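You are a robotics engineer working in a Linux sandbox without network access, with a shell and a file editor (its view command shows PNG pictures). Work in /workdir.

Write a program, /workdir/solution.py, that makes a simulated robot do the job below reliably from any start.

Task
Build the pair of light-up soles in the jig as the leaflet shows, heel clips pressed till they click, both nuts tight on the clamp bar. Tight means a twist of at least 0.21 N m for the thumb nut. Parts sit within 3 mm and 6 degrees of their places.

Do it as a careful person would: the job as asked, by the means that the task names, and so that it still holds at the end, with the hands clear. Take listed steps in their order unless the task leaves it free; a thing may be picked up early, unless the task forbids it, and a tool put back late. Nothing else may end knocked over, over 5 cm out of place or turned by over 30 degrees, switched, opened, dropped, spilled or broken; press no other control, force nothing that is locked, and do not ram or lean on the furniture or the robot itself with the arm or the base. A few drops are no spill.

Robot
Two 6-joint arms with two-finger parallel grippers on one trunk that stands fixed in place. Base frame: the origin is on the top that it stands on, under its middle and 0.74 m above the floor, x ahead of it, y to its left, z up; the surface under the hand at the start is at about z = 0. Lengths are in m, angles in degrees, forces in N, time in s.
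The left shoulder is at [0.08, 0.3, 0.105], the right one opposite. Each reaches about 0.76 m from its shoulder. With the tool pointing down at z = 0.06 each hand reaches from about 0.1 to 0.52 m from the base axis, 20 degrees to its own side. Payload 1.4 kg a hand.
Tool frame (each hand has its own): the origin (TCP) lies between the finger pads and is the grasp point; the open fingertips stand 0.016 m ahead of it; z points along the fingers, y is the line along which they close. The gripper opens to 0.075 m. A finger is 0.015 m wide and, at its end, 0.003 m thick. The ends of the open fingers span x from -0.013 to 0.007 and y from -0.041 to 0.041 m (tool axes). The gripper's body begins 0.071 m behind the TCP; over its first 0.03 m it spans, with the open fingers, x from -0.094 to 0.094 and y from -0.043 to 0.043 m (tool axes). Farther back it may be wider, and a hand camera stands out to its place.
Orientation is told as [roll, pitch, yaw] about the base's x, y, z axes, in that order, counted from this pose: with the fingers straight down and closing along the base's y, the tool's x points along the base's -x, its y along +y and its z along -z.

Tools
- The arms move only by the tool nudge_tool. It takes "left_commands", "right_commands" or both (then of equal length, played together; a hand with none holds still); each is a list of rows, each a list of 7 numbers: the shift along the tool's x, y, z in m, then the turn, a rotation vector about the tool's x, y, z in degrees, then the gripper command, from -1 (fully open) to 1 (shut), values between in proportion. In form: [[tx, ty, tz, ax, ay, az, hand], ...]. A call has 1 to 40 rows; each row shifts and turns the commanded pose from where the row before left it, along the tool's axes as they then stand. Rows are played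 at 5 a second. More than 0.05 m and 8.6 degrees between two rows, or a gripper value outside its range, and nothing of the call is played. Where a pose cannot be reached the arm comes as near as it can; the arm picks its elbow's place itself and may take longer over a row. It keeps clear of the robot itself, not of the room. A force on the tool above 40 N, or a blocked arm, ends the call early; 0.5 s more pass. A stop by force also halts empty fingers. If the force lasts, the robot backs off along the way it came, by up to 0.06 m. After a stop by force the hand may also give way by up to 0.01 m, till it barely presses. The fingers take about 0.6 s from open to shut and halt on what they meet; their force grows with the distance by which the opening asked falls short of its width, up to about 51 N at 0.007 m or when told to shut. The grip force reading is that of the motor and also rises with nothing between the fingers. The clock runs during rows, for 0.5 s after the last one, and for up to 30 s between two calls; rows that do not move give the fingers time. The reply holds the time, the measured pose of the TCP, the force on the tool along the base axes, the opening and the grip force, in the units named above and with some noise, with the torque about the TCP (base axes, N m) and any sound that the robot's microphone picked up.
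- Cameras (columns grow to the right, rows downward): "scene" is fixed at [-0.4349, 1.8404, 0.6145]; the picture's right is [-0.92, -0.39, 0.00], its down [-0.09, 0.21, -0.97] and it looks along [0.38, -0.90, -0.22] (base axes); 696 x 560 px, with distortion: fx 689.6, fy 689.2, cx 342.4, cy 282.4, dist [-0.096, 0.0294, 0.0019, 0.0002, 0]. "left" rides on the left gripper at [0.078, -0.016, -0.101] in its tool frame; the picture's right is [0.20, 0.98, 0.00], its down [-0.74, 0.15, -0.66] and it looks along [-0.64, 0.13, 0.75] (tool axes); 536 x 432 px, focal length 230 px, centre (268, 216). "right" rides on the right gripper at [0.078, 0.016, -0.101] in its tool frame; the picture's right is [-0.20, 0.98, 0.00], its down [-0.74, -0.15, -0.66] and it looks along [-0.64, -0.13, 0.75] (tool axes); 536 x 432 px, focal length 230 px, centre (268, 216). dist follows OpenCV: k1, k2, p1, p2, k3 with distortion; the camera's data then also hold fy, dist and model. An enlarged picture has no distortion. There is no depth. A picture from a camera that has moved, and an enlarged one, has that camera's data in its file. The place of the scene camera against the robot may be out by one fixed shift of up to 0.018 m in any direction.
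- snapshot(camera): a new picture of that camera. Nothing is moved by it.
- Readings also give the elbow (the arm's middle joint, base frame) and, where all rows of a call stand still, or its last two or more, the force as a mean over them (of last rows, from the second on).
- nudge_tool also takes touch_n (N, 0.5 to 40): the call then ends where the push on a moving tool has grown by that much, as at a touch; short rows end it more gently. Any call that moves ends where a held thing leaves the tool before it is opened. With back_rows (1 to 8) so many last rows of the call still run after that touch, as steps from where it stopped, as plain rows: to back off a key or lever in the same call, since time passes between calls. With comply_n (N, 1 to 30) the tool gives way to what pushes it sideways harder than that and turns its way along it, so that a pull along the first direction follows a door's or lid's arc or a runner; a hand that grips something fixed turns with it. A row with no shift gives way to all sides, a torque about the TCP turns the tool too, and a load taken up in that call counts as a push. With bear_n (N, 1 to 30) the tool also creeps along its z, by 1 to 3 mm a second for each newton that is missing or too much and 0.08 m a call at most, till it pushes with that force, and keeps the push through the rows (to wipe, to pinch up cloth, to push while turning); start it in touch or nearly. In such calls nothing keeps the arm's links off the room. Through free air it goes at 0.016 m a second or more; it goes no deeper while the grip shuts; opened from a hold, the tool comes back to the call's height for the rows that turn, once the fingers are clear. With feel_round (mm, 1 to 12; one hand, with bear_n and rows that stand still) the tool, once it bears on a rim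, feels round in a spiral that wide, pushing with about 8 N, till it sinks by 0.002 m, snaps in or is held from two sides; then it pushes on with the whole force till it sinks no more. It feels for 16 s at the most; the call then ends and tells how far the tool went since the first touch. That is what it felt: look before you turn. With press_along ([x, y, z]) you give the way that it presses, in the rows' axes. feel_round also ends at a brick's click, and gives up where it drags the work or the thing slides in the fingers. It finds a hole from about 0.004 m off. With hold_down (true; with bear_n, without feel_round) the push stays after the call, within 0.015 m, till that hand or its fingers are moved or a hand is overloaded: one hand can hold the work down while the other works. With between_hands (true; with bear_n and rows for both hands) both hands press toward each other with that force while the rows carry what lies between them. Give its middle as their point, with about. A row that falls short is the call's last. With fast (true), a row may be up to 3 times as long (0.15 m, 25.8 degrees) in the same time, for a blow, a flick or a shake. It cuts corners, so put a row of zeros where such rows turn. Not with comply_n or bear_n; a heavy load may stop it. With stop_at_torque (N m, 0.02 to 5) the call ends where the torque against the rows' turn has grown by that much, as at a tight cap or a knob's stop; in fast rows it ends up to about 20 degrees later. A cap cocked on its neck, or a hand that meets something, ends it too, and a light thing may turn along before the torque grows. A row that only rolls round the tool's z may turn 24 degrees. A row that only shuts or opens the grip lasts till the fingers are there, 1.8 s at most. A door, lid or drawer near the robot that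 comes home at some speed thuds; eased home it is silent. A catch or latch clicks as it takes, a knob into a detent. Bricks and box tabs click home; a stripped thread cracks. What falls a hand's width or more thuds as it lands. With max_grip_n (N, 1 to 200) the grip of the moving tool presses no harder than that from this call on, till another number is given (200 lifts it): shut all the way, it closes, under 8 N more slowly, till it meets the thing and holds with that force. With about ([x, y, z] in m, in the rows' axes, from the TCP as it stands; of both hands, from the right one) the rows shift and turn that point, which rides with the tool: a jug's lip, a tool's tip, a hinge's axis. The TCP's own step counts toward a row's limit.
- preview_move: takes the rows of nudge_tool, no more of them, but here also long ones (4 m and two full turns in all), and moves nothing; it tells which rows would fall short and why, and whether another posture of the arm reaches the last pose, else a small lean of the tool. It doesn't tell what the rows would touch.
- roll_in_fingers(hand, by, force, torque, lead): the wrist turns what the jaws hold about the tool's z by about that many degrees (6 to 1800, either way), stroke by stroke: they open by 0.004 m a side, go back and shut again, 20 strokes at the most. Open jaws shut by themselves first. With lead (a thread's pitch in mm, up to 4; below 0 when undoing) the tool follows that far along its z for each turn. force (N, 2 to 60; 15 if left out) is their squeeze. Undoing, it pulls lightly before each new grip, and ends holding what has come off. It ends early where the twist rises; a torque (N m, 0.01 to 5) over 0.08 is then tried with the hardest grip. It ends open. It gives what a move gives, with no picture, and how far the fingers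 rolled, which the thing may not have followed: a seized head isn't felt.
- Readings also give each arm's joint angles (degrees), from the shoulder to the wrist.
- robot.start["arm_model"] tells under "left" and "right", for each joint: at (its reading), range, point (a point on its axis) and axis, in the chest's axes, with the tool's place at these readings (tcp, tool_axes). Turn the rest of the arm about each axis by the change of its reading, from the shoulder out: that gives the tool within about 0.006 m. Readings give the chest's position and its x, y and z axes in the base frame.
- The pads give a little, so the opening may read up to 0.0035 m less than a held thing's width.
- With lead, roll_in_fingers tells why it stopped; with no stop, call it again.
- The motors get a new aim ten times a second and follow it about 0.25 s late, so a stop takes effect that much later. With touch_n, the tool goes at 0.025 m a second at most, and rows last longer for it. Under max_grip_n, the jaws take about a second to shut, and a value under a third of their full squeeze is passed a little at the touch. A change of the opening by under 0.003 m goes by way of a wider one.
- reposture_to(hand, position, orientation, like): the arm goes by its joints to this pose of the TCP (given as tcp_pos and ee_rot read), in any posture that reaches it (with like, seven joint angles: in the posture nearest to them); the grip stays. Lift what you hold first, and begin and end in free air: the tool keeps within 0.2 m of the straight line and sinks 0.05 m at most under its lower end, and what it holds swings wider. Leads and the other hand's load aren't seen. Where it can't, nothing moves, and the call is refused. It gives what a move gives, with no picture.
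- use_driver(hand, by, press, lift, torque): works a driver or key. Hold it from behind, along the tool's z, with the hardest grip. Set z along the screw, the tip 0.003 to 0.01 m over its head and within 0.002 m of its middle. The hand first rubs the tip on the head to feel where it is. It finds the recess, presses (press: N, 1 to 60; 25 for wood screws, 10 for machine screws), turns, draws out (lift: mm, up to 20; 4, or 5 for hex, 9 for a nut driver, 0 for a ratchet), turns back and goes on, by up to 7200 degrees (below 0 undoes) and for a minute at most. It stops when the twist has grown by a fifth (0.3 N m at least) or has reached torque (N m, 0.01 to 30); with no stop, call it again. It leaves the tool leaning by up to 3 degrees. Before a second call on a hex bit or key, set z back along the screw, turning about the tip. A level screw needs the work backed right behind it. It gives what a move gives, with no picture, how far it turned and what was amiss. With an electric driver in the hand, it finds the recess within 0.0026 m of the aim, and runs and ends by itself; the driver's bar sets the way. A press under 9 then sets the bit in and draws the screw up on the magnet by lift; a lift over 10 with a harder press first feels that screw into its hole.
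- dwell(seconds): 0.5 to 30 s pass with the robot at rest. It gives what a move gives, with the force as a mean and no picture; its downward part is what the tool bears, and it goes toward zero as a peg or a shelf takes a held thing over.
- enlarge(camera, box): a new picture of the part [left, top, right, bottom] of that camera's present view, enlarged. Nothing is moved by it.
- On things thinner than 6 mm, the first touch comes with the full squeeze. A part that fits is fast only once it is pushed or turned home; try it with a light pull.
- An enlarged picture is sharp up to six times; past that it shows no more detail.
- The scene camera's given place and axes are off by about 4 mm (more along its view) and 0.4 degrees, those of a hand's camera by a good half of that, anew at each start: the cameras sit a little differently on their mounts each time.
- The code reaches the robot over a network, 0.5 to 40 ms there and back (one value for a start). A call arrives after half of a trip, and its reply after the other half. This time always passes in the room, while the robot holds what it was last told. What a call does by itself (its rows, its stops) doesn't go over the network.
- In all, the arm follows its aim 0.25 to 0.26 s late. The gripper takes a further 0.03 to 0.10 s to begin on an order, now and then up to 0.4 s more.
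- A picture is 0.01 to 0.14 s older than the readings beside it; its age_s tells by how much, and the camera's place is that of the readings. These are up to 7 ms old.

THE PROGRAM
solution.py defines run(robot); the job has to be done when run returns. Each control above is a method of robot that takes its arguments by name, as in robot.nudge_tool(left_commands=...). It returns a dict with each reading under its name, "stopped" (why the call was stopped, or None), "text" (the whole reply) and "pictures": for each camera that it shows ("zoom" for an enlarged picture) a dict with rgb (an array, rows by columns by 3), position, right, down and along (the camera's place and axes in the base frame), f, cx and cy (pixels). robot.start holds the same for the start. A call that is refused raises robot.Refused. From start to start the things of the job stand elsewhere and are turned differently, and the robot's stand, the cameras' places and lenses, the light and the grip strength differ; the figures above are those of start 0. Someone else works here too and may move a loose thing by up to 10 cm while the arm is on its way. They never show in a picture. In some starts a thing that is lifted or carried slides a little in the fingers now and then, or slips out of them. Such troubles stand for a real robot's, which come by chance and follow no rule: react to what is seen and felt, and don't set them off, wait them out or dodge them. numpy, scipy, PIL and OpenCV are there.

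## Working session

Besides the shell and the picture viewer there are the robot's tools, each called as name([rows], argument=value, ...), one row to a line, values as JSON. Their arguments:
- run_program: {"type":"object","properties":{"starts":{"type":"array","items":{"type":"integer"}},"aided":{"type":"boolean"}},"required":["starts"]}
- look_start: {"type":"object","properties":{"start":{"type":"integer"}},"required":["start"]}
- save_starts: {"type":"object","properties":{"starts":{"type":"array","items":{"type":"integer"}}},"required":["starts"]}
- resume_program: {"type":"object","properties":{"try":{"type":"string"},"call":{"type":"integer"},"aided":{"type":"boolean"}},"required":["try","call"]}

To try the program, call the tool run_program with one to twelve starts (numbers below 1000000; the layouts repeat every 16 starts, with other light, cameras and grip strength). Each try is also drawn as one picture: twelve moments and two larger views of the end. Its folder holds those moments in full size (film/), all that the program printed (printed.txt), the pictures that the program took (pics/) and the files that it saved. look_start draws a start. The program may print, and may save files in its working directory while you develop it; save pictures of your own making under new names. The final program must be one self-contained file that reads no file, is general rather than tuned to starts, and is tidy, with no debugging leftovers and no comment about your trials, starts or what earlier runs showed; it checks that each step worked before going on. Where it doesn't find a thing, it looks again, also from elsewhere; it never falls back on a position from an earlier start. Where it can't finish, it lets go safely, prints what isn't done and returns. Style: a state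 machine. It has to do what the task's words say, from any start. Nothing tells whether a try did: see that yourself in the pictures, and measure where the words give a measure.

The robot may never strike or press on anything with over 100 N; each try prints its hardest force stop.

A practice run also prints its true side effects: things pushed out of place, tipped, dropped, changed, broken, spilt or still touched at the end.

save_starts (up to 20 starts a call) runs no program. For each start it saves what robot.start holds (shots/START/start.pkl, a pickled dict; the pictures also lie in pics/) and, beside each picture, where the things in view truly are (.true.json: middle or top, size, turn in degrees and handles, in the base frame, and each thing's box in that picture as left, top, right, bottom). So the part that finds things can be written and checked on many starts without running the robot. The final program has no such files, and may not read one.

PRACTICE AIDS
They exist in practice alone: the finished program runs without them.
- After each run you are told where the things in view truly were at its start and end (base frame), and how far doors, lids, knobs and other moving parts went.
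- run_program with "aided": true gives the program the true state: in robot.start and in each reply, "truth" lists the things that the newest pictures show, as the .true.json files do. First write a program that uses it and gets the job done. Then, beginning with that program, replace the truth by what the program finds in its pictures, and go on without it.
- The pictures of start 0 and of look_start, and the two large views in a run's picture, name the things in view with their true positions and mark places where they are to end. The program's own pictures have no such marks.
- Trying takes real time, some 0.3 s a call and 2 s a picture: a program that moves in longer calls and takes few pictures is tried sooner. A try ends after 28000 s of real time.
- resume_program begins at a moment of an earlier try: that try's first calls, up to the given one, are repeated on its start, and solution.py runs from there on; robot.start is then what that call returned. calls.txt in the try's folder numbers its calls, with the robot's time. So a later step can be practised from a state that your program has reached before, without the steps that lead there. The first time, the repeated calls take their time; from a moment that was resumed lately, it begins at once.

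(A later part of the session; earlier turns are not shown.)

```bash
cd /workdir; cat solution.py; cat dev/x_seat.py; cat dev/seatsm.sh; wc -l src/*.py; ls
```

```text
import sys;sys.path.insert(0,'/workdir/dev');from x_seat import run
"""lets parts slip just over their seats"""
from jobrun import *
def run(robot,P=0.8):
    seed=int(abs(robot.start['left_tcp_pos'][0]*1e4+robot.start['right_tcp_pos'][2]*1e5+robot.start['left_ft_force'][0]*1e3));rng=np.random.default_rng(seed)
    done=set();insert=Job.insert
    def insert2(j):
        if j.step in done: return insert(j)
        done.add(j.step)
        if rng.random()>P: return insert(j)
        h=j.main;entry=ENTRY[j.move.thing.name][0]*MM
        z=rng.choice([1,3,6,15,25])*MM;off=rng.normal(size=2)*rng.choice([.7,1.5,3])*MM
        g=j.over_seat(entry+z)@flat_pose(*off)
        h.slide(g,pace=.005);h.settle(g,.001,.001,.01,tries=2)
        log('   INJ',j.step,relof(h))
        rows=h.rows_to([h.aim]*2);key=h.name+'_commands'
        for r in rows[key]: r[6]=float(max(-1,1-2*(h.gap+.008)/WIDE_OPEN))
        h.read(h.robot.nudge_tool(**rows))
        load,h.load=h.load,None
        if z<8*MM: h.opening=h.gap;h.slide(shifted(h.frame,(.012+.008*(load.name in('heel clip','midsole','thumb nut')))*UP))
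        h.shut();h.load=load
        if j.move.grasp.fits(h.gap): log('   (still held)')
        raise Trouble(f'injected drop {j.step}')
    Job.insert=insert2
    base.print=lambda *a:(log('!!',*a),None if 'injected' in a[0] else print(*a))
    drive(robot)
#!/bin/bash
for r in "$@"; do echo "### $r"; grep -E 'INJ|ONPLACE|^!!|^END|still held|^== (search|tamp|check|grip|inspect)' /workdir/runs/$r/log.txt | grep -v injected | awk '/INJ/{on=1;printf "\n"} on{printf "%s ",$0} /^== check/{}' | sed -E 's/ +/ /g; s/== ([a-z]+) \(.([a-z ]+)., (-?[01])\) \[[0-9]+\] t=[0-9]+/\1/g; s/([0-9]\.[0-9])[0-9]/\1/g' | cut -c1-${W:-330}; echo; done
   120 src/a_geom.py
   456 src/b_vision.py
   178 src/c_models.py
   181 src/d_arm.py
   316 src/e_hand.py
   222 src/f_scene.py
   101 src/g_bench.py
   306 src/h_plan.py
   668 src/i_job.py
  2548 total
bak
dev
pics
runs
shots
solution.py
src
start0
tmp
```

run_program(starts=[119,120,121])

```text
start 119: the program ran to its end; ended at 1315 s after 894 calls; force stops 0; side effects: none; picture: runs/040_start119/film.png
truly, at the start (base frame, m): lilac outsole middle [0.254, -0.354, 0.006], turned -86.0 degrees; white midsole middle [0.245, 0.164, 0.012], turned -89.0 degrees; light module middle [0.421, 0.001, 0.006], turned 5.0 degrees; arch shank middle [0.471, 0.07, 0.006], turned -98.0 degrees; gel pad middle [0.441, 0.228, 0.006], turned -169.0 degrees; pink insole middle [0.255, 0.256, 0.02], turned -90.0 degrees; lilac outsole middle [0.255, 0.054, 0.006], turned -93.0 degrees; white midsole middle [0.277, -0.46, 0.012], turned -89.0 degrees; light module middle [0.368, -0.587, 0.006], turned 51.0 degrees; arch shank middle [0.403, -0.354, 0.006], turned -105.0 degrees; gel pad middle [0.404, -0.484, 0.006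], turned -91.0 degrees; pink insole middle [0.196, -0.588, 0.02], turned -61.0 degrees; clamp bar middle [0.428, -0.18, 0.006], turned -88.0 degrees; heel clip middle [0.454, 0.381, 0.01], turned -109.0 degrees; thumb nut middle [0.579, 0.109, 0.008], turned -65.0 degrees; heel clip middle [0.477, -0.555, 0.01], turned 83.0 degrees
truly, at the end (base frame, m): lilac outsole middle [0.28, -0.095, 0.018], turned -90.0 degrees; white midsole middle [0.279, -0.095, 0.027], turned -90.0 degrees; pink insole middle [0.279, -0.095, 0.038], turned -91.0 degrees; lilac outsole middle [0.279, -0.204, 0.018], turned -90.0 degrees; white midsole middle [0.279, -0.204, 0.027], turned -91.0 degrees; pink insole middle [0.279, -0.204, 0.038], turned -91.0 degrees; clamp bar middle [0.314, -0.151, 0.046], turned -90.0 degrees; heel clip middle [0.212, -0.203, 0.038], turned -90.0 degrees; thumb nut middle [0.424, -0.077, 0.008], turned 115.0 degrees; heel clip middle [0.213, -0.095, 0.038], turned -91.0 degrees; thumb nut middle [0.456, -0.43, 0.008], turned 90.0 degrees; insole rest middle [0.255, 0.255, 0.009], turned -90.0 degrees; leaflet middle [0.575, -0.187, 0.133], turned -91.0 degrees
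CRASH inspect ('thumb nut', 1) ValueError('need at least one array to concatenate')

start 120: the program ran to its end; ended at 1155 s after 776 calls; force stops 0; side effects: none; picture: runs/040_start120/film.png
truly, at the start (base frame, m): lilac outsole middle [0.243, -0.351, 0.006], turned 97.0 degrees; white midsole middle [0.203, 0.151, 0.012], turned -89.0 degrees; light module middle [0.478, 0.132, 0.006], turned 179.0 degrees; arch shank middle [0.404, 0.088, 0.006], turned -68.0 degrees; gel pad middle [0.447, -0.044, 0.006], turned -126.0 degrees; pink insole middle [0.299, 0.293, 0.02], turned -119.0 degrees; lilac outsole middle [0.246, 0.052, 0.006], turned -91.0 degrees; white midsole middle [0.232, -0.463, 0.012], turned -89.0 degrees; light module middle [0.506, -0.462, 0.006], turned 23.0 degrees; arch shank middle [0.389, -0.42, 0.006], turned -88.0 degrees; gel pad middle [0.374, -0.615, 0.006], turned 80.0 degrees; pink insole middle [0.169, -0.572, 0.02], turned -84.0 degrees; clamp bar middle [0.456, -0.228, 0.006], turned -95.0 degrees; heel clip middle [0.41, 0.173, 0.01], turned -105.0 degrees; thumb nut middle [0.558, 0.215, 0.008], turned 93.0 degrees; heel clip middle [0.382, -0.501, 0.01], turned -13.0 degrees
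truly, at the end (base frame, m): lilac outsole middle [0.28, -0.095, 0.018], turned -89.0 degrees; white midsole middle [0.279, -0.096, 0.027], turned -89.0 degrees; pink insole middle [0.28, -0.097, 0.038], turned -88.0 degrees; lilac outsole middle [0.28, -0.204, 0.018], turned -90.0 degrees; white midsole middle [0.28, -0.204, 0.027], turned -91.0 degrees; pink insole middle [0.279, -0.205, 0.038], turned -91.0 degrees; clamp bar middle [0.315, -0.151, 0.046], turned -90.0 degrees; heel clip middle [0.213, -0.097, 0.038], turned -91.0 degrees; thumb nut middle [0.558, 0.215, 0.008], turned 93.0 degrees; heel clip middle [0.214, -0.203, 0.038], turned -91.0 degrees; thumb nut middle [0.366, 0.321, 0.014], turned -108.0 degrees; insole rest middle [0.296, 0.294, 0.009], turned -119.0 degrees; leaflet middle [0.599, -0.15, 0.133], turned -90.0 degrees
CRASH inspect ('thumb nut', 1) ValueError('need at least one array to concatenate')

start 121: the program ran to its end; ended at 284 s after 213 calls; force stops 0; side effects: sole out l is still touched; picture: runs/040_start121/film.png
truly, at the start (base frame, m): lilac outsole middle [0.203, -0.335, 0.006], turned 89.0 degrees; white midsole middle [0.251, 0.162, 0.012], turned -89.0 degrees; light module middle [0.486, 0.112, 0.006], turned -129.0 degrees; arch shank middle [0.409, 0.114, 0.006], turned -72.0 degrees; gel pad middle [0.218, 0.35, 0.006], turned -72.0 degrees; pink insole middle [0.267, 0.256, 0.02], turned -91.0 degrees; lilac outsole middle [0.226, 0.059, 0.006], turned -89.0 degrees; white midsole middle [0.227, -0.467, 0.012], turned -96.0 degrees; light module middle [0.376, -0.358, 0.006], turned 0.0 degrees; arch shank middle [0.392, -0.437, 0.006], turned -76.0 degrees; gel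 pad middle [0.319, -0.597, 0.006], turned -17.0 degrees; pink insole middle [0.184, -0.569, 0.02], turned -91.0 degrees; clamp bar middle [0.427, -0.16, 0.006], turned 87.0 degrees; heel clip middle [0.525, 0.192, 0.01], turned 77.0 degrees; thumb nut middle [0.617, 0.058, 0.008], turned -162.0 degrees; heel clip middle [0.491, -0.469, 0.01], turned 30.0 degrees
truly, at the end (base frame, m): lilac outsole middle [0.253, -0.095, 0.055], turned -92.0 degrees; white midsole middle [0.251, 0.162, 0.012], turned -89.0 degrees; light module middle [0.486, 0.112, 0.006], turned -129.0 degrees; arch shank middle [0.409, 0.114, 0.006], turned -72.0 degrees; gel pad middle [0.218, 0.35, 0.006], turned -72.0 degrees; pink insole middle [0.267, 0.256, 0.02], turned -91.0 degrees; lilac outsole middle [0.226, 0.059, 0.006], turned -89.0 degrees; white midsole middle [0.227, -0.467, 0.012], turned -96.0 degrees; light module middle [0.376, -0.358, 0.006], turned 0.0 degrees; arch shank middle [0.392, -0.437, 0.006], turned -76.0 degrees; gel pad middle [0.319, -0.597, 0.006], turned -17.0 degrees; pink insole middle [0.184, -0.569, 0.02], turned -91.0 degrees; clamp bar middle [0.427, -0.16, 0.006], turned 87.0 degrees; heel clip middle [0.525, 0.192, 0.01], turned 77.0 degrees; thumb nut middle [0.617, 0.058, 0.008], turned -162.0 degrees; heel clip middle [0.491, -0.469, 0.01], turned 30.0 degrees
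check: the outsole does not sit in its place
CRASH inspect ('outsole', 1) ValueError('need at least one array to concatenate')
```

```bash
cd /workdir; cat src/i_job.py
```

```text
# ------------------------------------------------------------------------------------- the job

ORDER = ("outsole", "midsole", "light module", "gel pad", "arch shank", "heel clip", "insole",
         "clamp bar", "thumb nut")
STEPS = [(name, side) for name in ORDER for side in ((0,) if name == "clamp bar" else (1, -1))]
# Heights over a part's seat (mm): where it meets the rim, and under which it has gone in.
ENTRY = {"outsole": (12, 1.5), "midsole": (8, 1.2), "light module": (12, 9.8), "gel pad": (12, 9.8),
         "arch shank": (12, 9.8), "heel clip": (8, 4), "insole": (4, 2.7),
         "clamp bar": (STUD_TOP - POST_TOP, 2), "thumb nut": (16, 11.5)}
SWAY = {"outsole": 1, "midsole": 1, "insole": 1, "clamp bar": 0.7}
SUPPORT = {"outsole": 0.9, "midsole": 0.9, "arch shank": 0.55, "heel clip": 0.6, "thumb nut": 0.5}
TAMP_AT = {"outsole": (0, 0, 3), "midsole": (14, 0, 20), "insole": (10, 0, 4)}
GAUGED = ("outsole", "midsole", "clamp bar")
CLOSE_BY = 25 * MM
NUT_GAP = 43 * MM
TIGHT = 0.4
MOST_TRIES = 30
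SURVEY = ((0.15, 0.11, range(75, -61, -45)), (0.23, 0.14, range(-60, 71, 26)),
          (0.33, 0.12, range(80, -61, -20)), (0.44, 0.15, range(-60, 81, 20)))
SECOND_SURVEY = ((0.18, 0.12, range(88, -61, -29)), (0.28, 0.11, range(-50, 91, 20)),
                 (0.39, 0.11, range(90, -51, -20)), (0.49, 0.12, range(-50, 71, 20)))


def stations_of(rings):
    return [(swing * DEG, reach, height) for reach, height, swings in rings for swing in swings]


class Pecks:
    """Tracks where a seat may truly be, in the hand's axes, around the place where it is seen."""
    OFFSETS = np.stack(np.meshgrid(*[np.linspace(-4, 4, 25) * MM] * 2), -1).reshape(-1, 2)

    def __init__(self):
        self.belief = np.exp(-0.5 * np.sum((self.OFFSETS / [1.3 * MM, 1.1 * MM]) ** 2, 1))

    def chance(self, offset):
        return 0.8 * np.exp(-(np.linalg.norm(self.OFFSETS - offset, axis=1) / (1.3 * MM)) ** 4)

    def best(self):
        return max(self.OFFSETS, key=lambda offset: self.belief @ self.chance(offset))

    def rule_out(self, offset, share):
        self.belief *= 1 - share * self.chance(offset)


class Job:
    """The state machine. Each state is a method that returns the name of the next one."""

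    def __init__(self, robot):
        self.robot, self.hands = robot, [Hand(robot, name) for name in HANDS]
        self.bench = self.main = self.planner = self.move = self.busy = self.lost = None
        self.built, self.tries, self.state = {}, collections.Counter(), "survey"
        self.misses, self.tamped, self.inspected = [], False, False

    def advance(self):
        """Runs the present state and gives the next one."""
        try:
            return getattr(self, self.state)()
        except (Trouble, self.robot.Refused) as trouble:
            print(f"{self.state}: {trouble}")
            self.tries[self.step] += 1
            if self.state in ("give_up", "finish"):
                return None
            return "recover" if self.tries[self.step] < MOST_TRIES else "give_up"

    @property
    def step(self):
        return next((step for step in STEPS if step not in self.built), None)

    def seat_of(self, name, side):
        """What a part rests on, and the part's pose on it."""
        jig = self.bench.jig
        if name == "outsole":
            return jig, flat_pose(0, side * SLOT * MM, (PLATE_TOP + 0.3) * MM)
        if name == "clamp bar":
            return jig, flat_pose(STUD[0] * MM, 0, POST_TOP * MM, np.pi / 2)
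        if name == "thumb nut":
            return jig, flat_pose(STUD[0] * MM, side * STUD[1] * MM, BAR_TOP * MM)
        if name == "midsole":
            return self.built["outsole", side], flat_pose(0, 0, 3.2 * MM)
        if name in POCKETS:
            place = (POCKETS[name][0], -0.5 * side, MIDSOLE_TOP - 12)
        elif name == "heel clip":
            place = (-66.2, -0.45 * side, MIDSOLE_TOP - 7.3)
        else:
            place = (0, 0, MIDSOLE_TOP)
        return self.built["midsole", side], pose(None, np.array(place) * MM)

    # ------------------------------------------------------------------------------- moving about

    def park(self, hand):
        goal = hand.within_reach(hand.polar(60 * DEG, 0.2, 0.15))
        self.go(hand, goal) if self.bench else hand.travel(goal)

    def use(self, hand):
        """Gets the other hand out of the way."""
        if self.busy not in (None, hand):
            self.park(self.busy)
        self.busy = hand

    def go(self, hand, goal):
        """Takes the lowest way to a pose that keeps hand and load clear of everything."""
        chart, routes = self.bench.heights(hand.load, margin=12 * MM), []
        for height in np.array([45, 65, 85, 110]) * MM:
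            start, end = hand.raised(hand.frame, height), hand.raised(goal, height)
            for route in ([start, end], [start, hand.drawn_in(start), hand.drawn_in(end), end]):
                routes.append((self.bench.headroom(chart, hand.swept(route)), route))
            if max(room for room, _ in routes) > 15 * MM:
                break
        route = max(routes, key=lambda entry: min(entry[0], 15 * MM))[1]
        hand.travel(*route, goal)

    def back_off(self, hand, distance):
        hand.slide(hand.within_reach(hand.frame @ flat_pose(0, 0, distance)), pace=8 * MM)

    # ------------------------------------------------------------------------------------ looking

    def look(self, hand, points):
        view = hand.view()
        hand.enlarge(view, points)
        return view

    def sweep(self, hand, stations):
        """Takes a picture from each of some places over the bench."""
        views = []
        for station in stations:
            goal = hand.within_reach(hand.polar(*station))
            if not self.bench:
                hand.travel(goal, pace=40 * MM)
            elif self.bench.headroom(self.bench.heights(), apply(goal, hand.outline())) > 10 * MM:
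                self.go(hand, goal)
            views.append(hand.view())
        return views

    def lookouts(self):
        """Hands, with places to look from: around a lost part first, then over the whole bench."""
        hands = self.hands
        if self.lost:
            hands = sorted(hands, key=lambda hand: self.lost.distance(hand.foot))
            x, y, _ = self.lost.frame[:3, 3] - hands[0].foot
            swing, reach = hands[0].side * np.arctan2(y, x), np.hypot(x, y)
            for ahead, asides in ((0.0, [0]), (-0.08, [-0.07, 0.07]), (0.05, [0.08, -0.08])):
                yield hands[0], [(swing + aside / reach, np.clip(reach + ahead, 0.15, 0.49), 0.11)
                                 for aside in asides]
        for hand in hands:
            yield hand, stations_of(SECOND_SURVEY)

    def gauge_load(self, view):
        """Measures how the part sits in the fingers."""
        hand, to_camera = view.hand, inverse(view.hand.mount)
        fit = fit_with_care(view.pictures, [(hand.load.shape, to_camera @ hand.hold)], to_camera,
                            [5 * MM, 1 * MM, 1.2 * MM, 1 * DEG, 4 * DEG, 2 * DEG], 3 * MM,
                            [(slid, 0) for slid in (0, 3, -3, 6, -6, 9, -9)])
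        if fit.support < 0.65:
            raise Trouble(f"the {hand.load.name} does not sit right in the fingers")
        hand.hold = hand.mount @ fit.frame @ hand.hold

    def gauge(self, view, things, doubt, reach, guess=None):
        """Fits things in the jig as one, minding what hides them.

        Gives the fit and the pose in which the first of them is seen; `guess` is where to begin.
        """
        hand, to_camera, middle = view.hand, inverse(view.camera), self.bench.jig.frame[:3, 3]
        shift = np.eye(4) if guess is None else guess @ inverse(things[0].frame)
        bodies = [(thing.shape, to_camera @ shift @ thing.frame) for thing in things]
        others = [(other.shape, to_camera @ other.frame) for other in self.bench.things
                  if other not in (*things, hand.load) and other.distance(middle) < 0.25]
        if hand.load:
            others.append((hand.load.shape, inverse(hand.mount) @ hand.hold))
        fit = fit_edges(view.pictures, bodies, bodies[0][1],
                        np.array(doubt) * ([MM] * 3 + [DEG] * 3), reach, others)
        return fit, view.camera @ fit.frame

    def restack(self):
        for thing in self.built.values():
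            thing.frame = thing.base.frame @ thing.seat

    def is_slot_bare(self, side):
        slot = apply(self.bench.jig.frame, (0, side * SLOT * MM, 0))
        return all(thing.distance(slot) > CLOSE_BY for thing in self.bench.things
                   if thing.name == "outsole" and thing is not self.main.load)

    def gauge_jig(self, view):
        """Measures where the jig stands as seen from here."""
        jig = self.bench.jig
        jig.shape = jig_shape(tuple(side for side in (1, -1) if self.is_slot_bare(side)))
        stack = [thing for thing in self.built.values() if thing.name in GAUGED]
        fit, frame = self.gauge(view, [jig] + stack, [3, 3, 1.5, 0.4, 0.4, 0.6], 5 * MM)
        if stack and self.move.base is jig:
            jig.frame = frame
            self.restack()
            fit, frame = self.gauge(view, [jig], [1.5, 1.5, 0.8, 0.2, 0.2, 0.3], 3 * MM)
        if fit.support < 0.6:
            raise Trouble("the jig does not look as it should")
        seen = inverse(view.frame) @ frame
        view.hand.calibration.learn(view.joints, seen, fit.spread, 0.0, jig)
        jig.frame = view.frame @ seen
        self.restack()

    def gauge_part(self, view, thing):
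        """Measures where a built-in part lies within its play."""
        fit, frame = self.gauge(view, [thing], [1.5, 1.5, 0.4, 0.2, 0.2, 1.5], 3 * MM)
        if fit.support < 0.6:
            raise Trouble(f"the {thing.name} in the jig does not look as it should")
        self.note_seat(thing, frame)

    def note_seat(self, thing, frame):
        thing.seat = laid_down(inverse(thing.base.frame) @ frame, thing.seat[2, 3])
        self.restack()

    def gauge_base(self, view):
        self.gauge_jig(view)
        if self.move.base.name == "midsole" and self.move.thing.name != "insole":
            self.gauge_part(view, self.move.base)

    def spot(self, view, thing):
        """Measures a loose part anew where it is expected. Tells whether it is there."""
        fit, seen = measure(view, thing, 5 * MM, itertools.product((0, 3, -3), repeat=2))
        if fit.support < 0.9 or not is_genuine(view, thing, seen):
            second = recognise(view, thing.name, thing.frame[:2, 3], 15 * MM, thing.frame[2, 3],
                               True, [thing.form])
            if second and (second[1].support > fit.support or not is_genuine(view, thing, seen)):
                _, fit, seen = second
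        if fit.support < 0.75 or not is_genuine(view, thing, seen):
            return False
        take_in(view, thing, fit, seen)
        view.hand.calibration.forget(thing)
        return True

    # --------------------------------------------------------------------------- states: fetching

    def survey(self):
        """Each hand looks the bench over, finds the parts and learns its own errors from them."""
        for hand in self.hands:
            self.park(hand)
        views, found = {}, {}
        for hand in self.hands:
            views[hand] = self.sweep(hand, stations_of(SURVEY))
            hand.travel(hand.drawn_in(hand.frame))
            self.park(hand)
            hand.find_mount(views[hand])
            found[hand] = take_stock(views[hand])
        jigs = [(thing.distance(hand.foot), i) for i, hand in enumerate(self.hands)
                for thing in found[hand] if thing.name == "jig"]
        if not jigs:
            raise Trouble("the jig is nowhere to be seen")
        self.main, helper = self.hands[min(jigs)[1]], self.hands[1 - min(jigs)[1]]
        join_worlds(helper, found[helper], found[self.main])
        things = []
        sightings = [(thing.merit - thing.distance(hand.foot), thing)
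                     for hand in self.hands for thing in found[hand]]
        for _, thing in sorted(sightings, key=lambda sighting: -sighting[0]):
            kin = [other for other in things if other.name == thing.name]
            if len(kin) < COUNTS[thing.name] and all(
                    other.distance(thing.frame[:3, 3]) > 25 * MM for other in kin):
                things.append(thing)
        self.bench = Bench(things, sum(views.values(), []))
        self.planner = Planner(self.bench, [self.main, helper], self.main)
        return "choose"

    def choose(self):
        """Picks the part for the next step and plans its move."""
        if self.step is None:
            return "finish"
        self.tries[self.step] += 1
        if self.tries[self.step] > MOST_TRIES:
            return "give_up"
        base, seat = self.seat_of(*self.step)
        middle, self.move = (base.frame @ seat)[:3, 3], None
        loose = [thing for thing in self.bench.things
                 if thing.serves_for(*self.step) and not thing.base]
        thing = self.lost or min(loose, key=lambda thing: thing.distance(middle), default=None)
        if not thing:
            return "search"
        if thing.distance(middle) < CLOSE_BY and not (self.inspected or thing.shape.tipped):
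            self.prepare(self.planner.revisit, thing)
            return "inspect"
        if self.lost or self.is_phantom(thing):
            self.lost = thing
            return "search"
        self.prepare(self.planner.plan, thing)
        return "approach"

    def prepare(self, plan, thing):
        """Makes a plan for a part the present move."""
        base, seat = self.seat_of(*self.step)
        try:
            self.move = None
            self.move = plan(thing, base.frame @ seat)
        except Trouble:
            self.miss(thing)
            raise
        self.move.base, self.move.seat = base, inverse(base.frame) @ self.move.goal

    def miss(self, thing):
        self.misses.append(thing.frame[:3, 3])
        self.lost = thing

    def is_phantom(self, thing):
        """Whether the hands have come for a part in vain at this place before, and again."""
        return sum(thing.distance(miss) < 12 * MM for miss in self.misses) > 1

    def search(self):
        """Looks for a part that was moved, has slipped from the fingers or was overlooked."""
        name, side = self.step
        kin = [thing for thing in self.bench.things if thing.name == name and thing != self.lost]
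        apart = np.clip(SHAPES[name, forms_of(name)[0]].radius, 20 * MM, 40 * MM)
        for hand, stations in self.lookouts():
            self.use(hand)
            hand.opening = WIDE_OPEN
            views, found = self.sweep(hand, stations), []
            for level in (0.0, STAND_TOP, 2 * STAND_TOP):
                found += find_all(views, name, 1, level, askew=True)
            for thing in found:
                hand.calibration.forget(thing)
            found = [thing for thing in found if thing.serves_for(name, side)
< truncated lines 318-338 >
...e @ flat_pose(0, 0, 45 * MM)))

    def approach(self):
        """Goes over the part and measures where it lies now."""
        hand, thing, grasp = self.move.hand, self.move.thing, self.move.grasp
        expected = thing.frame
        self.hover(self.move.grip_frame)
        if not self.spot(self.look(hand, thing.corners()), thing):
            thing.failures[hand.name, grasp.label] += 1
            self.miss(thing)
            return "search"
        shift = difference(expected, thing.frame)
        turned = wrap(shift[5], thing.shape.period)
        thing.frame = moved(thing.frame, [0, 0, 0, 0, 0, turned - shift[5]])
        as_planned = np.linalg.norm(shift[:3]) < 10 * MM and abs(turned) < 10 * DEG
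        return "grip" if as_planned else "choose"

    def grip(self):
        hand, thing, grasp = self.move.hand, self.move.thing, self.move.grasp
        goal, slack, self.inspected = self.move.grip_frame, self.move.slack, False
        hand.slide(goal @ Planner.BACK_OFF)
        hand.settle(goal @ Planner.BACK_OFF, 1 * MM, 2 * MM, tries=3)
        hand.slide(goal, pace=6 * MM)
        hand.settle(goal, 1 * MM, 0.8 * MM, tries=3 if slack else 7)
        if thing.name == "insole" and goal[2, 3] < 8 * MM:
            hand.press(2)
        if hand.frame[2, 3] > goal[2, 3] + 3 * MM + slack:
            raise Trouble(f"the fingers did not get down beside the {thing.name}")
        hand.shut()
        if not grasp.fits(hand.gap):
            if hand.gap < grasp.width:
                self.misses.append(thing.frame[:3, 3])
            raise Trouble(f"the fingers missed the {thing.name}")
        hand.load, hand.hold = thing, inverse(hand.frame) @ thing.frame
        hand.hold[1, 3] = inverse(grasp.frame)[1, 3]
        self.tamped = thing.name in ("heel clip", "clamp bar", "thumb nut")
        hand.slide(goal @ Planner.BACK_OFF, pace=8 * MM, rest=0)
        return "fit" if self.move.final else "ferry"

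    def ferry(self):
        """Sets the part down on the bench, where it can be taken with a better grasp."""
        hand, thing = self.move.hand, self.move.thing
        goal = self.move.goal @ self.move.grasp.landing.frame
        self.go(hand, hand.raised(goal, 18 * MM))
        hand.slide(hand.raised(goal, 3 * MM), pace=6 * MM)
        hand.press(3)
        thing.frame, thing.lies_level = laid_down(hand.frame @ hand.hold), True
        thing.failures.clear()
        hand.release(self.move.gap)
        hand.slide(goal @ Planner.BACK_OFF)
        if self.move.grasp.landing is not self.move.grasp:
            self.lost = thing
        return "choose"

    # ---------------------------------------------------------------------------- states: fitting

    @property
    def place(self):
        return self.move.base.frame @ self.move.seat

    def over_seat(self, height):
        """The pose of the hand that holds its load at a height over the seat."""
        return shifted(self.place, height * UP) @ inverse(self.main.hold)

    def take_aim(self):
        """Measures the load and its seat in one view."""
        hand = self.main
        view = self.look(hand, np.vstack([hand.load.corners(self.place),
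                                          hand.load.corners(hand.frame @ hand.hold)]))
        self.gauge_load(view)
        self.gauge_base(view)

    def fit(self):
        """Brings the part over its seat and takes aim, once from afar and once from close by."""
        hand, entry = self.main, ENTRY[self.move.thing.name][0] * MM
        self.go(hand, hand.within_reach(self.over_seat(entry + 25 * MM)))
        self.take_aim()
        hand.slide(hand.within_reach(self.over_seat(entry + 5 * MM)), pace=6 * MM, rest=2)
        self.take_aim()
        hand.sounds = ""
        return "insert"

    @property
    def height(self):
        """How high the load is over its seat."""
        return difference(self.over_seat(0), self.main.frame)[2]

    def is_in(self):
        """Whether the part is past the rim, or the fingertips are down on what it is to lie on."""
        depth = ENTRY[self.move.thing.name][1] * MM
        return self.height < max(depth, self.main.hold[2, 3] + 1.2 * MM)

    def insert(self):
        """Sets the part down on its seat; if it stays on the rim, lifts it and aims anew."""
        hand, name, pecks = self.main, self.move.thing.name, Pecks()
        entry = ENTRY[name][0] * MM
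        halfway = entry - 4 * MM
        for _ in range(10):
            goal = self.over_seat(entry + 2 * MM) @ flat_pose(*pecks.best())
            hand.settle(goal, 0.4 * MM, 1.2 * MM, 0.3 * DEG)
            hand.press(4)
            touch = (inverse(self.over_seat(entry)) @ hand.frame)[:2, 3]
            for force, under in ((4, np.inf), (6, halfway)):
                if not self.is_in() and self.height < under:
                    hand.wiggle(3 * MM, SWAY.get(name, 2) * DEG, force)
                    hand.press(force)
            if self.is_in():
                return {"heel clip": "snap", "thumb nut": "screw"}.get(name, "let_go")
            pecks.rule_out(touch, 0.4 if self.height < halfway else 1.0)
            self.aim_anew()
        raise Trouble(f"the {name} does not go in")

    def aim_anew(self):
        hand, above = self.main, (ENTRY[self.move.thing.name][0] + 5) * MM
        hand.slide(shifted(hand.frame, (above + 1 * MM - self.height) * UP), pace=4 * MM)
        hand.settle(self.over_seat(above), 1.2 * MM, 1.2 * MM, 0.6 * DEG, tries=2)
        self.take_aim()

    def snap(self):
        """Presses a heel clip harder and harder till it is heard to click."""
        hand = self.main
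        for force in (8, 13, 18, 24):
            hand.press(force)
            if hand.heard_click:
                return "let_go"
        self.move.presses += 1
        if self.move.presses < 3:
            self.aim_anew()
            return "insert"
        hand.load.form, hand.load.shape = "on its head", SHAPES["heel clip", "on its head"]
        raise Trouble("the heel clip does not click; it may be upside down")

    def let_go(self):
        hand = self.main
        hand.press(7)
        above = self.over_seat(45 * MM)
        self.move.thing.frame = self.place
        hand.release(hand.gap + (20 if hand.load.name == "insole" else 9) * MM)
        hand.slide(hand.within_reach(above), rest=2)
        return "check"

    def take_nut(self, force):
        """Rolls back over the nut and grips it. Gives its axis and the yaw that ends the stroke."""
        hand, centre = self.main, self.place[:3, 3] + 8 * MM * UP
        yaws = hand.facing + np.arange(100, -101, -5) * DEG
        room = hand.calibration.room(np.array([flat_pose(*centre, yaw) for yaw in yaws]))
        yaws = yaws[room > min(2 * DEG, np.median(room) - 1 * DEG)]
        yaws = max(np.split(yaws, np.flatnonzero(np.diff(yaws) < -6 * DEG) + 1), key=len)
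        hand.roll_to(yaws[0], centre, 18 * DEG, fast=True)
        hand.settle(flat_pose(*centre, yaws[0]), 1.5 * MM, 1.5 * MM, 1.5 * DEG, tries=2)
        hand.shut(force)
        if not self.move.grasp.fits(hand.gap):
            raise Trouble("the thumb nut is not on its stud")
        return centre, yaws[-1]

    def screw(self):
        """Runs the nut down its stud, stroke by stroke, till it meets the bar."""
        hand, turned = self.main, 0.0
        if hand.load:
            hand.load.frame, self.move.on_stud = self.place, True
            hand.release(NUT_GAP)
        while turned < 10 * 360 * DEG:
            centre, end = self.take_nut(28)
            turned += max(wrap(yaw_of(hand.frame) - end - np.pi) + np.pi, 30 * DEG)
            stopped = hand.roll_to(end, centre, 14 * DEG, fast=True, stop_at_torque=0.12)
            self.open_off_nut()
            if stopped:
                return "tighten"
        raise Trouble("the thumb nut does not run down")

    def open_off_nut(self):
        if not self.move.grasp.fits(self.main.gap):
            raise Trouble("the fingers slid off the thumb nut")
        self.main.open(NUT_GAP)

    def tighten(self):
        """Turns the nut on with the hardest grip till it answers twice with enough twist."""
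        hand, twists = self.main, [0.0, 0.0]
        self.take_nut(200)
        while min(twists[-2:]) < TIGHT and len(twists) < 40 and self.move.grasp.fits(hand.gap):
            hand.play([hand.aim @ flat_pose(0, 0, 0, -1.5 * DEG)], rest=2, max_grip_n=200)
            twists.append(hand.twist)
        self.open_off_nut()
        if min(twists[-2:]) < TIGHT:
            self.tries[self.step] += 1
            return "screw" if self.tries[self.step] < MOST_TRIES else "give_up"
        self.back_off(hand, 40 * MM)
        return "check"

    def find_nut(self):
        """Looks whether a nut that the fingers have lost is still on its stud."""
        hand, nut = self.main, self.move.thing
        above = flat_pose(*self.place[:3, 3] + 50 * MM * UP, hand.facing)
        hand.slide(hand.within_reach(above), rest=2)
        view = self.look(hand, nut.corners(self.place))
        self.gauge_base(view)
        nut.frame = shifted(self.place, 4 * MM * UP)
        if self.gauge(view, [nut], [1, 1, 4, 1, 1, 1], 5 * MM)[0].in_colour < 0.55:
            self.lost, self.move = nut, None
            return "search"
        goal = flat_pose(*self.place[:3, 3] + 8 * MM * UP, hand.facing)
        hand.slide(goal @ Planner.BACK_OFF)
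        hand.settle(goal @ Planner.BACK_OFF, 1.5 * MM, 2 * MM, 1.5 * DEG)
        hand.slide(goal, pace=6 * MM)
        return "screw"

    def check(self):
        """Looks whether the part has come to lie in its place."""
        hand, thing = self.main, self.move.thing
        view = self.look(hand, thing.corners())
        self.gauge_base(view)
        thing.frame = self.place
        fit, frame = self.gauge(view, [thing], [1.5, 1.5, 0.4, 0.2, 0.2, 1.5], 3 * MM)
        miss = difference(self.place, frame)
        if (fit.support < SUPPORT.get(thing.name, 0.8) or fit.in_colour < 0.35
                or np.linalg.norm(miss[:2]) > 2.6 * MM):
            if self.tamped:
                raise Trouble(f"the {thing.name} does not sit in its place")
            return "tamp"
        thing.base, thing.seat, thing.lies_level = self.move.base, self.move.seat, False
        self.built[self.step], self.misses, self.inspected, hand.sounds = thing, [], False, ""
        if thing.name in GAUGED:
            self.note_seat(thing, frame)
        return "choose"

    def tamp(self):
        """Presses a part that stands proud home with the shut fingertips."""
        hand, thing = self.main, self.move.thing
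        self.tamped, self.inspected, hand.opening = True, False, 4 * MM
        above = hand.frame
        point = apply(self.place, np.array(TAMP_AT.get(thing.name, (0, 0, 12))) * MM)
        goal = pose(self.over_seat(0)[:3, :3], point + 14 * MM * UP)
        hand.slide(shifted(goal, 12 * MM * UP), goal, pace=6 * MM)
        hand.settle(goal, 1 * MM, 2 * MM, tries=2)
        hand.press(5)
        hand.wiggle(2 * MM, 0, 5)
        hand.opening = self.move.gap
        hand.slide(goal, above, rest=2)
        return "check"

    # --------------------------------------------------------------------------- states: setbacks

    def recover(self):
        """Backs off after a setback; a part that is still held goes to a free spot."""
        hand, move = self.busy, self.move
        if not self.bench:
            return "survey"
        if not move:
            return "choose"
        if move.on_stud:
            hand.open(NUT_GAP)
            self.back_off(hand, 35 * MM)
            return "find_nut"
        thing = move.thing
        thing.failures[hand.name, move.grasp.label] += 1
        if hand.load and move.grasp.fits(hand.gap):
            self.back_off(hand, 25 * MM)
            self.planner.set_down([move], move.onward)
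            return "ferry"
        if hand.load:
            thing.frame = laid_down(hand.frame @ hand.hold)
            self.lost, hand.load = thing, None
        thing.lies_level &= thing.frame[2, 3] == level_of(thing.name, thing.frame)
        self.move = None
        hand.open(move.gap)
        self.back_off(hand, 30 * MM)
        return "choose"

    def find_on_place(self, view, thing):
        """The pose of a part that lies in its place, on the rim or half in; None if it does not."""
        entry, sightings = ENTRY[thing.name][0], []
        pitch, roll = np.minimum(entry / np.ptp(thing.shape.outline, axis=0), 20 * DEG)
        for height, *tilt in ((0, 0, 0), (1, 0, 0), (0.5, roll, 0), (0.5, -roll, 0),
                              (0.5, 0, pitch), (0.5, 0, -pitch)):
            guess = self.place @ pose(turn([*tilt, 0]), height * entry * MM * UP)
            fit, frame = self.gauge(view, [thing], [3, 3, 2, 4, 4, 4], 4 * MM, guess)
            if is_genuine(view, thing, inverse(view.frame) @ frame):
                sightings.append((fit.in_colour + 0.03 * (height == 0), frame))
        merit, frame = max(sightings, key=lambda sighting: sighting[0], default=(0, None))
        return frame if merit > 0.58 else None

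    def inspect(self):
        """Looks how a part has come to lie over its place; takes it up again if it is not in."""
        hand, thing = self.main, self.move.thing
        self.inspected, hand.hold = True, inverse(self.move.grasp.frame)
        self.hover(self.over_seat(0))
        view = self.look(hand, thing.corners(self.place))
        self.gauge_base(view)
        frame = self.find_on_place(view, thing)
        if frame is None:
            return "choose"
        thing.frame, thing.lies_level, self.lost = frame, False, None
        miss, proud = difference(self.place, frame), ENTRY[thing.name][1] * (not self.tamped)
        if thing.name in ("heel clip", "thumb nut"):
            is_in = hand.heard_click
        else:
            is_in = np.linalg.norm(miss[:2]) < 3 * MM and miss[2] < max(proud, 2) * MM
        if is_in:
            return "check"
        self.prepare(self.planner.plan, thing)
        self.hover(self.move.grip_frame)
        return "grip"

    def give_up(self):
        """Sets down what is held and says what is left undone."""
        undone = [{1: "left ", -1: "right ", 0: ""}[side] + name
                  for name, side in STEPS if (name, side) not in self.built]
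        print("Not done: " + ", ".join(undone))
        hand = self.busy
        if hand and hand.load:
            try:
                if self.recover() == "ferry":
                    self.ferry()
            except (Trouble, self.robot.Refused):
                hand.press(3)
                hand.release(hand.gap + 9 * MM)
        elif hand and hand.opening < hand.gap - 1 * MM:
            hand.open(hand.gap + 9 * MM)
        return "finish"

    def finish(self):
        if self.busy:
            self.park(self.busy)
        if self.step is None:
            print("Both soles are built and clamped.")


def run(robot):
    job = Job(robot)
    while job.state:
        job.state = job.advance()
```

```bash
cd /workdir; W=600 dev/seatsm.sh 040_start119 040_start120 040_start121; grep -A16 Traceback runs/040_start119/log.txt | head -40; grep -A16 Traceback runs/040_start121/log.txt | head -40
```

```text
### 040_start119

 INJ ('outsole', 1) rel [-2.0 -0.9 26.9 -0.1 0.2 -0. ] inspect ONPLACE [ 0.5 1.0 0.0 0.0 0.0 -0.5] check grip 
 INJ ('outsole', -1) rel [ 1.0 0.6 28.0 0.2 -0.2 -0.1] inspect ONPLACE [-0.2 -0.4 0.3 -0.3 -0.0 0.7] check grip grip 
 INJ ('midsole', 1) rel [-0.7 1.7 11.9 0.4 0.0 -0.2] inspect ONPLACE [ 0.0 1.3 4.6 7.1 0.4 -0.1] grip grip check grip check grip 
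 INJ ('light module', 1) rel [ 0.2 1.6 17.8 0.0 0. -0.0] inspect ONPLACE [-0.2 0.3 0.3 -0.2 -0.1 0.7] check grip 
 INJ ('light module', -1) rel [ 0.4 -3.0 14.3 0.0 0.0 0.0] inspect ONPLACE [ 0.0 -4.7 5.9 -30.3 -0.0 1.0] grip grip check grip grip 
 INJ ('gel pad', 1) rel [ 0.2 0.0 14.6 0.0 -0.1 -0.0] inspect ONPLACE [-0.8 -0.2 0.7 -0.4 0.3 -0.8] check grip 
 INJ ('gel pad', -1) rel [-3.4 -3.1 12.3 -0.0 0.0 0.2] inspect ONPLACE [ 0.5 -0.2 0.7 0.5 -0.2 1.1 ] check grip grip 
 INJ ('arch shank', 1) rel [ 1.4 3.2 14.6 0.1 -0.3 -0.0] inspect ONPLACE [-0.3 2.5 8.2 27.2 0.6 -0.0] check grip 
 INJ ('arch shank', -1) rel [ 2.3 1.0 37.1 -0.1 0.2 -0.0] inspect ONPLACE [ 1.4 0.3 2.3 1.4 -0.4 0.4] check grip grip check grip grip 
 INJ ('heel clip', -1) rel [ 1.0 -1.0 10.5 -0.1 0.1 -0.4] inspect ONPLACE [ 0.8 -0.2 4.8 0.8 7.2 -0.5] grip grip check grip grip 
 INJ ('insole', 1) rel [-0.5 0.7 4.5 -0.1 0.0 -0.0] inspect ONPLACE [-0.0 0.6 -0.3 0.3 -0.3 -0.2] check grip 
 INJ ('insole', -1) rel [ 0.5 2.0 10.1 0.1 0.2 0.0] inspect ONPLACE [ 1.0 0.4 -0.0 -0.2 -0.2 -0.4] check grip 
 INJ ('clamp bar', 0) rel [-1.9 -0.4 29.9 -0.1 -0.1 0.1] inspect ONPLACE [-3.1 0.6 26.8 -0.5 0.4 0.2] grip check grip grip 
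 INJ ('thumb nut', 1) rel [ 3.6 0.6 31.8 -0.0 0.2 -0.0] inspect ONPLACE None END inspect ('thumb nut', 1) t=1315 cpu=220 

### 040_start120

 INJ ('outsole', 1) rel [ 3.5 -1.6 13.5 0.1 0.0 0.0] inspect ONPLACE [-0.4 0.1 0.0 -0.0 -0.0 -0.1] check grip 
 INJ ('outsole', -1) rel [ 0.2 0.3 38.7 0.2 -0.1 -0. ] inspect ONPLACE [ 0.5 0.2 0.0 -0.1 -0.0 -0.1] check search grip 
 INJ ('midsole', 1) rel [ 1.0 -0.9 9.3 0.1 -0.0 0.0] inspect ONPLACE [ 1.5 -1.4 6.2 -7.6 -1.9 -0.1] grip grip check grip 
 INJ ('midsole', -1) rel [-1.6 0.0 34.2 0. -0.3 0.0] inspect ONPLACE [-1.1 0.0 3.6 0.3 2.5 -0.2] grip check grip grip 
 INJ ('light module', 1) rel [ 0.1 -0.5 14.6 0.1 -0.0 -0.0] inspect ONPLACE [-0.7 -0.3 0.1 -0.6 0.7 -0.1 ] check grip grip check grip check grip 
 INJ ('gel pad', -1) rel [-0.1 -0.9 13.9 0.2 0.1 0.2 ] inspect ONPLACE [-0.0 0.2 0.3 -0.4 -0.2 -0.1] check grip grip 
 INJ ('arch shank', 1) rel [ 0.6 0.3 29.0 0.1 -0.2 0.0] inspect ONPLACE [-0.7 -0.1 1.9 -1.6 -1.2 1.5] check grip 
 INJ ('arch shank', -1) rel [ 0.4 0.2 36.5 0.1 0. 0.0] inspect ONPLACE [ 1.4 -0.4 4.0 1.5 17.9 1.1 ] check grip grip check grip 
 INJ ('heel clip', -1) rel [-0.2 0.3 33.6 -0.0 0.3 -0.2 ] inspect ONPLACE [-0.1 0.0 1.0 0.0 -0.2 -1.0] grip check grip grip check grip 
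 INJ ('insole', -1) rel [-0.8 -0.9 4.4 -0.0 0.1 -0.1] inspect ONPLACE [-0.5 -0.6 0.5 -0.3 0.1 -0.0] check grip 
 INJ ('clamp bar', 0) rel [ 0.0 0.4 29.0 0.1 -0.1 -0.0] inspect ONPLACE [-0.2 0.5 0.1 1.9 0.7 0.0] check grip 
 INJ ('thumb nut', 1) rel [-1.7 4.2 41.1 -0.2 0.1 0.0] inspect ONPLACE None END inspect ('thumb nut', 1) t=1155 cpu=217 

### 040_start121

 INJ ('outsole', 1) rel [-3.9 2.5 16.6 0.0 -0.1 0.0] inspect ONPLACE [ 0.4 2.1 -0.5 8.3 -0. 0.9] check tamp check !! check: the outsole does not sit in its place inspect ONPLACE None END inspect ('outsole', 1) t=284 cpu=121 

Traceback (most recent call last):
  File "/workdir/dev/jobrun.py", line 65, in drive
    job.state=job.advance()
              ~~~~~~~~~~~^^
  File "/workdir/src/i_job.py", line 59, in advance
    return getattr(self, self.state)()
           ~~~~~~~~~~~~~~~~~~~~~~~~~^^
  File "/workdir/src/i_job.py", line 626, in inspect
    frame = self.find_on_place(view, thing)
  File "/workdir/dev/jobrun.py", line 6, in g
    r=f(*a,**k);after(r,*a,**k);return r
                ~~~~~^^^^^^^^^^
  File "/workdir/dev/jobrun.py", line 48, in p_on
    ims=[draw(p,[] if r is None else [(thing.shape,inverse(view.camera)@r)],[],scale=1.5) for p in view.pictures[-1:]]
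         ~~~~^^^^^^^^^^^^^^^^^^^^^^^^^^^^^^^^^^^^^^^^^^^^^^^^^^^^^^^^^^^^^^^^^^^^^^^^^^^^
  File "/workdir/dev/base.py", line 12, in draw
    e=visible_edges(bodies,others);p=pic.project(e[:,:3]);ok=pic.shows(p,4);e=e[ok];p=p[ok]
Traceback (most recent call last):
  File "/workdir/dev/jobrun.py", line 65, in drive
    job.state=job.advance()
              ~~~~~~~~~~~^^
  File "/workdir/src/i_job.py", line 59, in advance
    return getattr(self, self.state)()
           ~~~~~~~~~~~~~~~~~~~~~~~~~^^
  File "/workdir/src/i_job.py", line 626, in inspect
    frame = self.find_on_place(view, thing)
  File "/workdir/dev/jobrun.py", line 6, in g
    r=f(*a,**k);after(r,*a,**k);return r
                ~~~~~^^^^^^^^^^
  File "/workdir/dev/jobrun.py", line 48, in p_on
    ims=[draw(p,[] if r is None else [(thing.shape,inverse(view.camera)@r)],[],scale=1.5) for p in view.pictures[-1:]]
         ~~~~^^^^^^^^^^^^^^^^^^^^^^^^^^^^^^^^^^^^^^^^^^^^^^^^^^^^^^^^^^^^^^^^^^^^^^^^^^^^
  File "/workdir/dev/base.py", line 12, in draw
    e=visible_edges(bodies,others);p=pic.project(e[:,:3]);ok=pic.shows(p,4);e=e[ok];p=p[ok]
```

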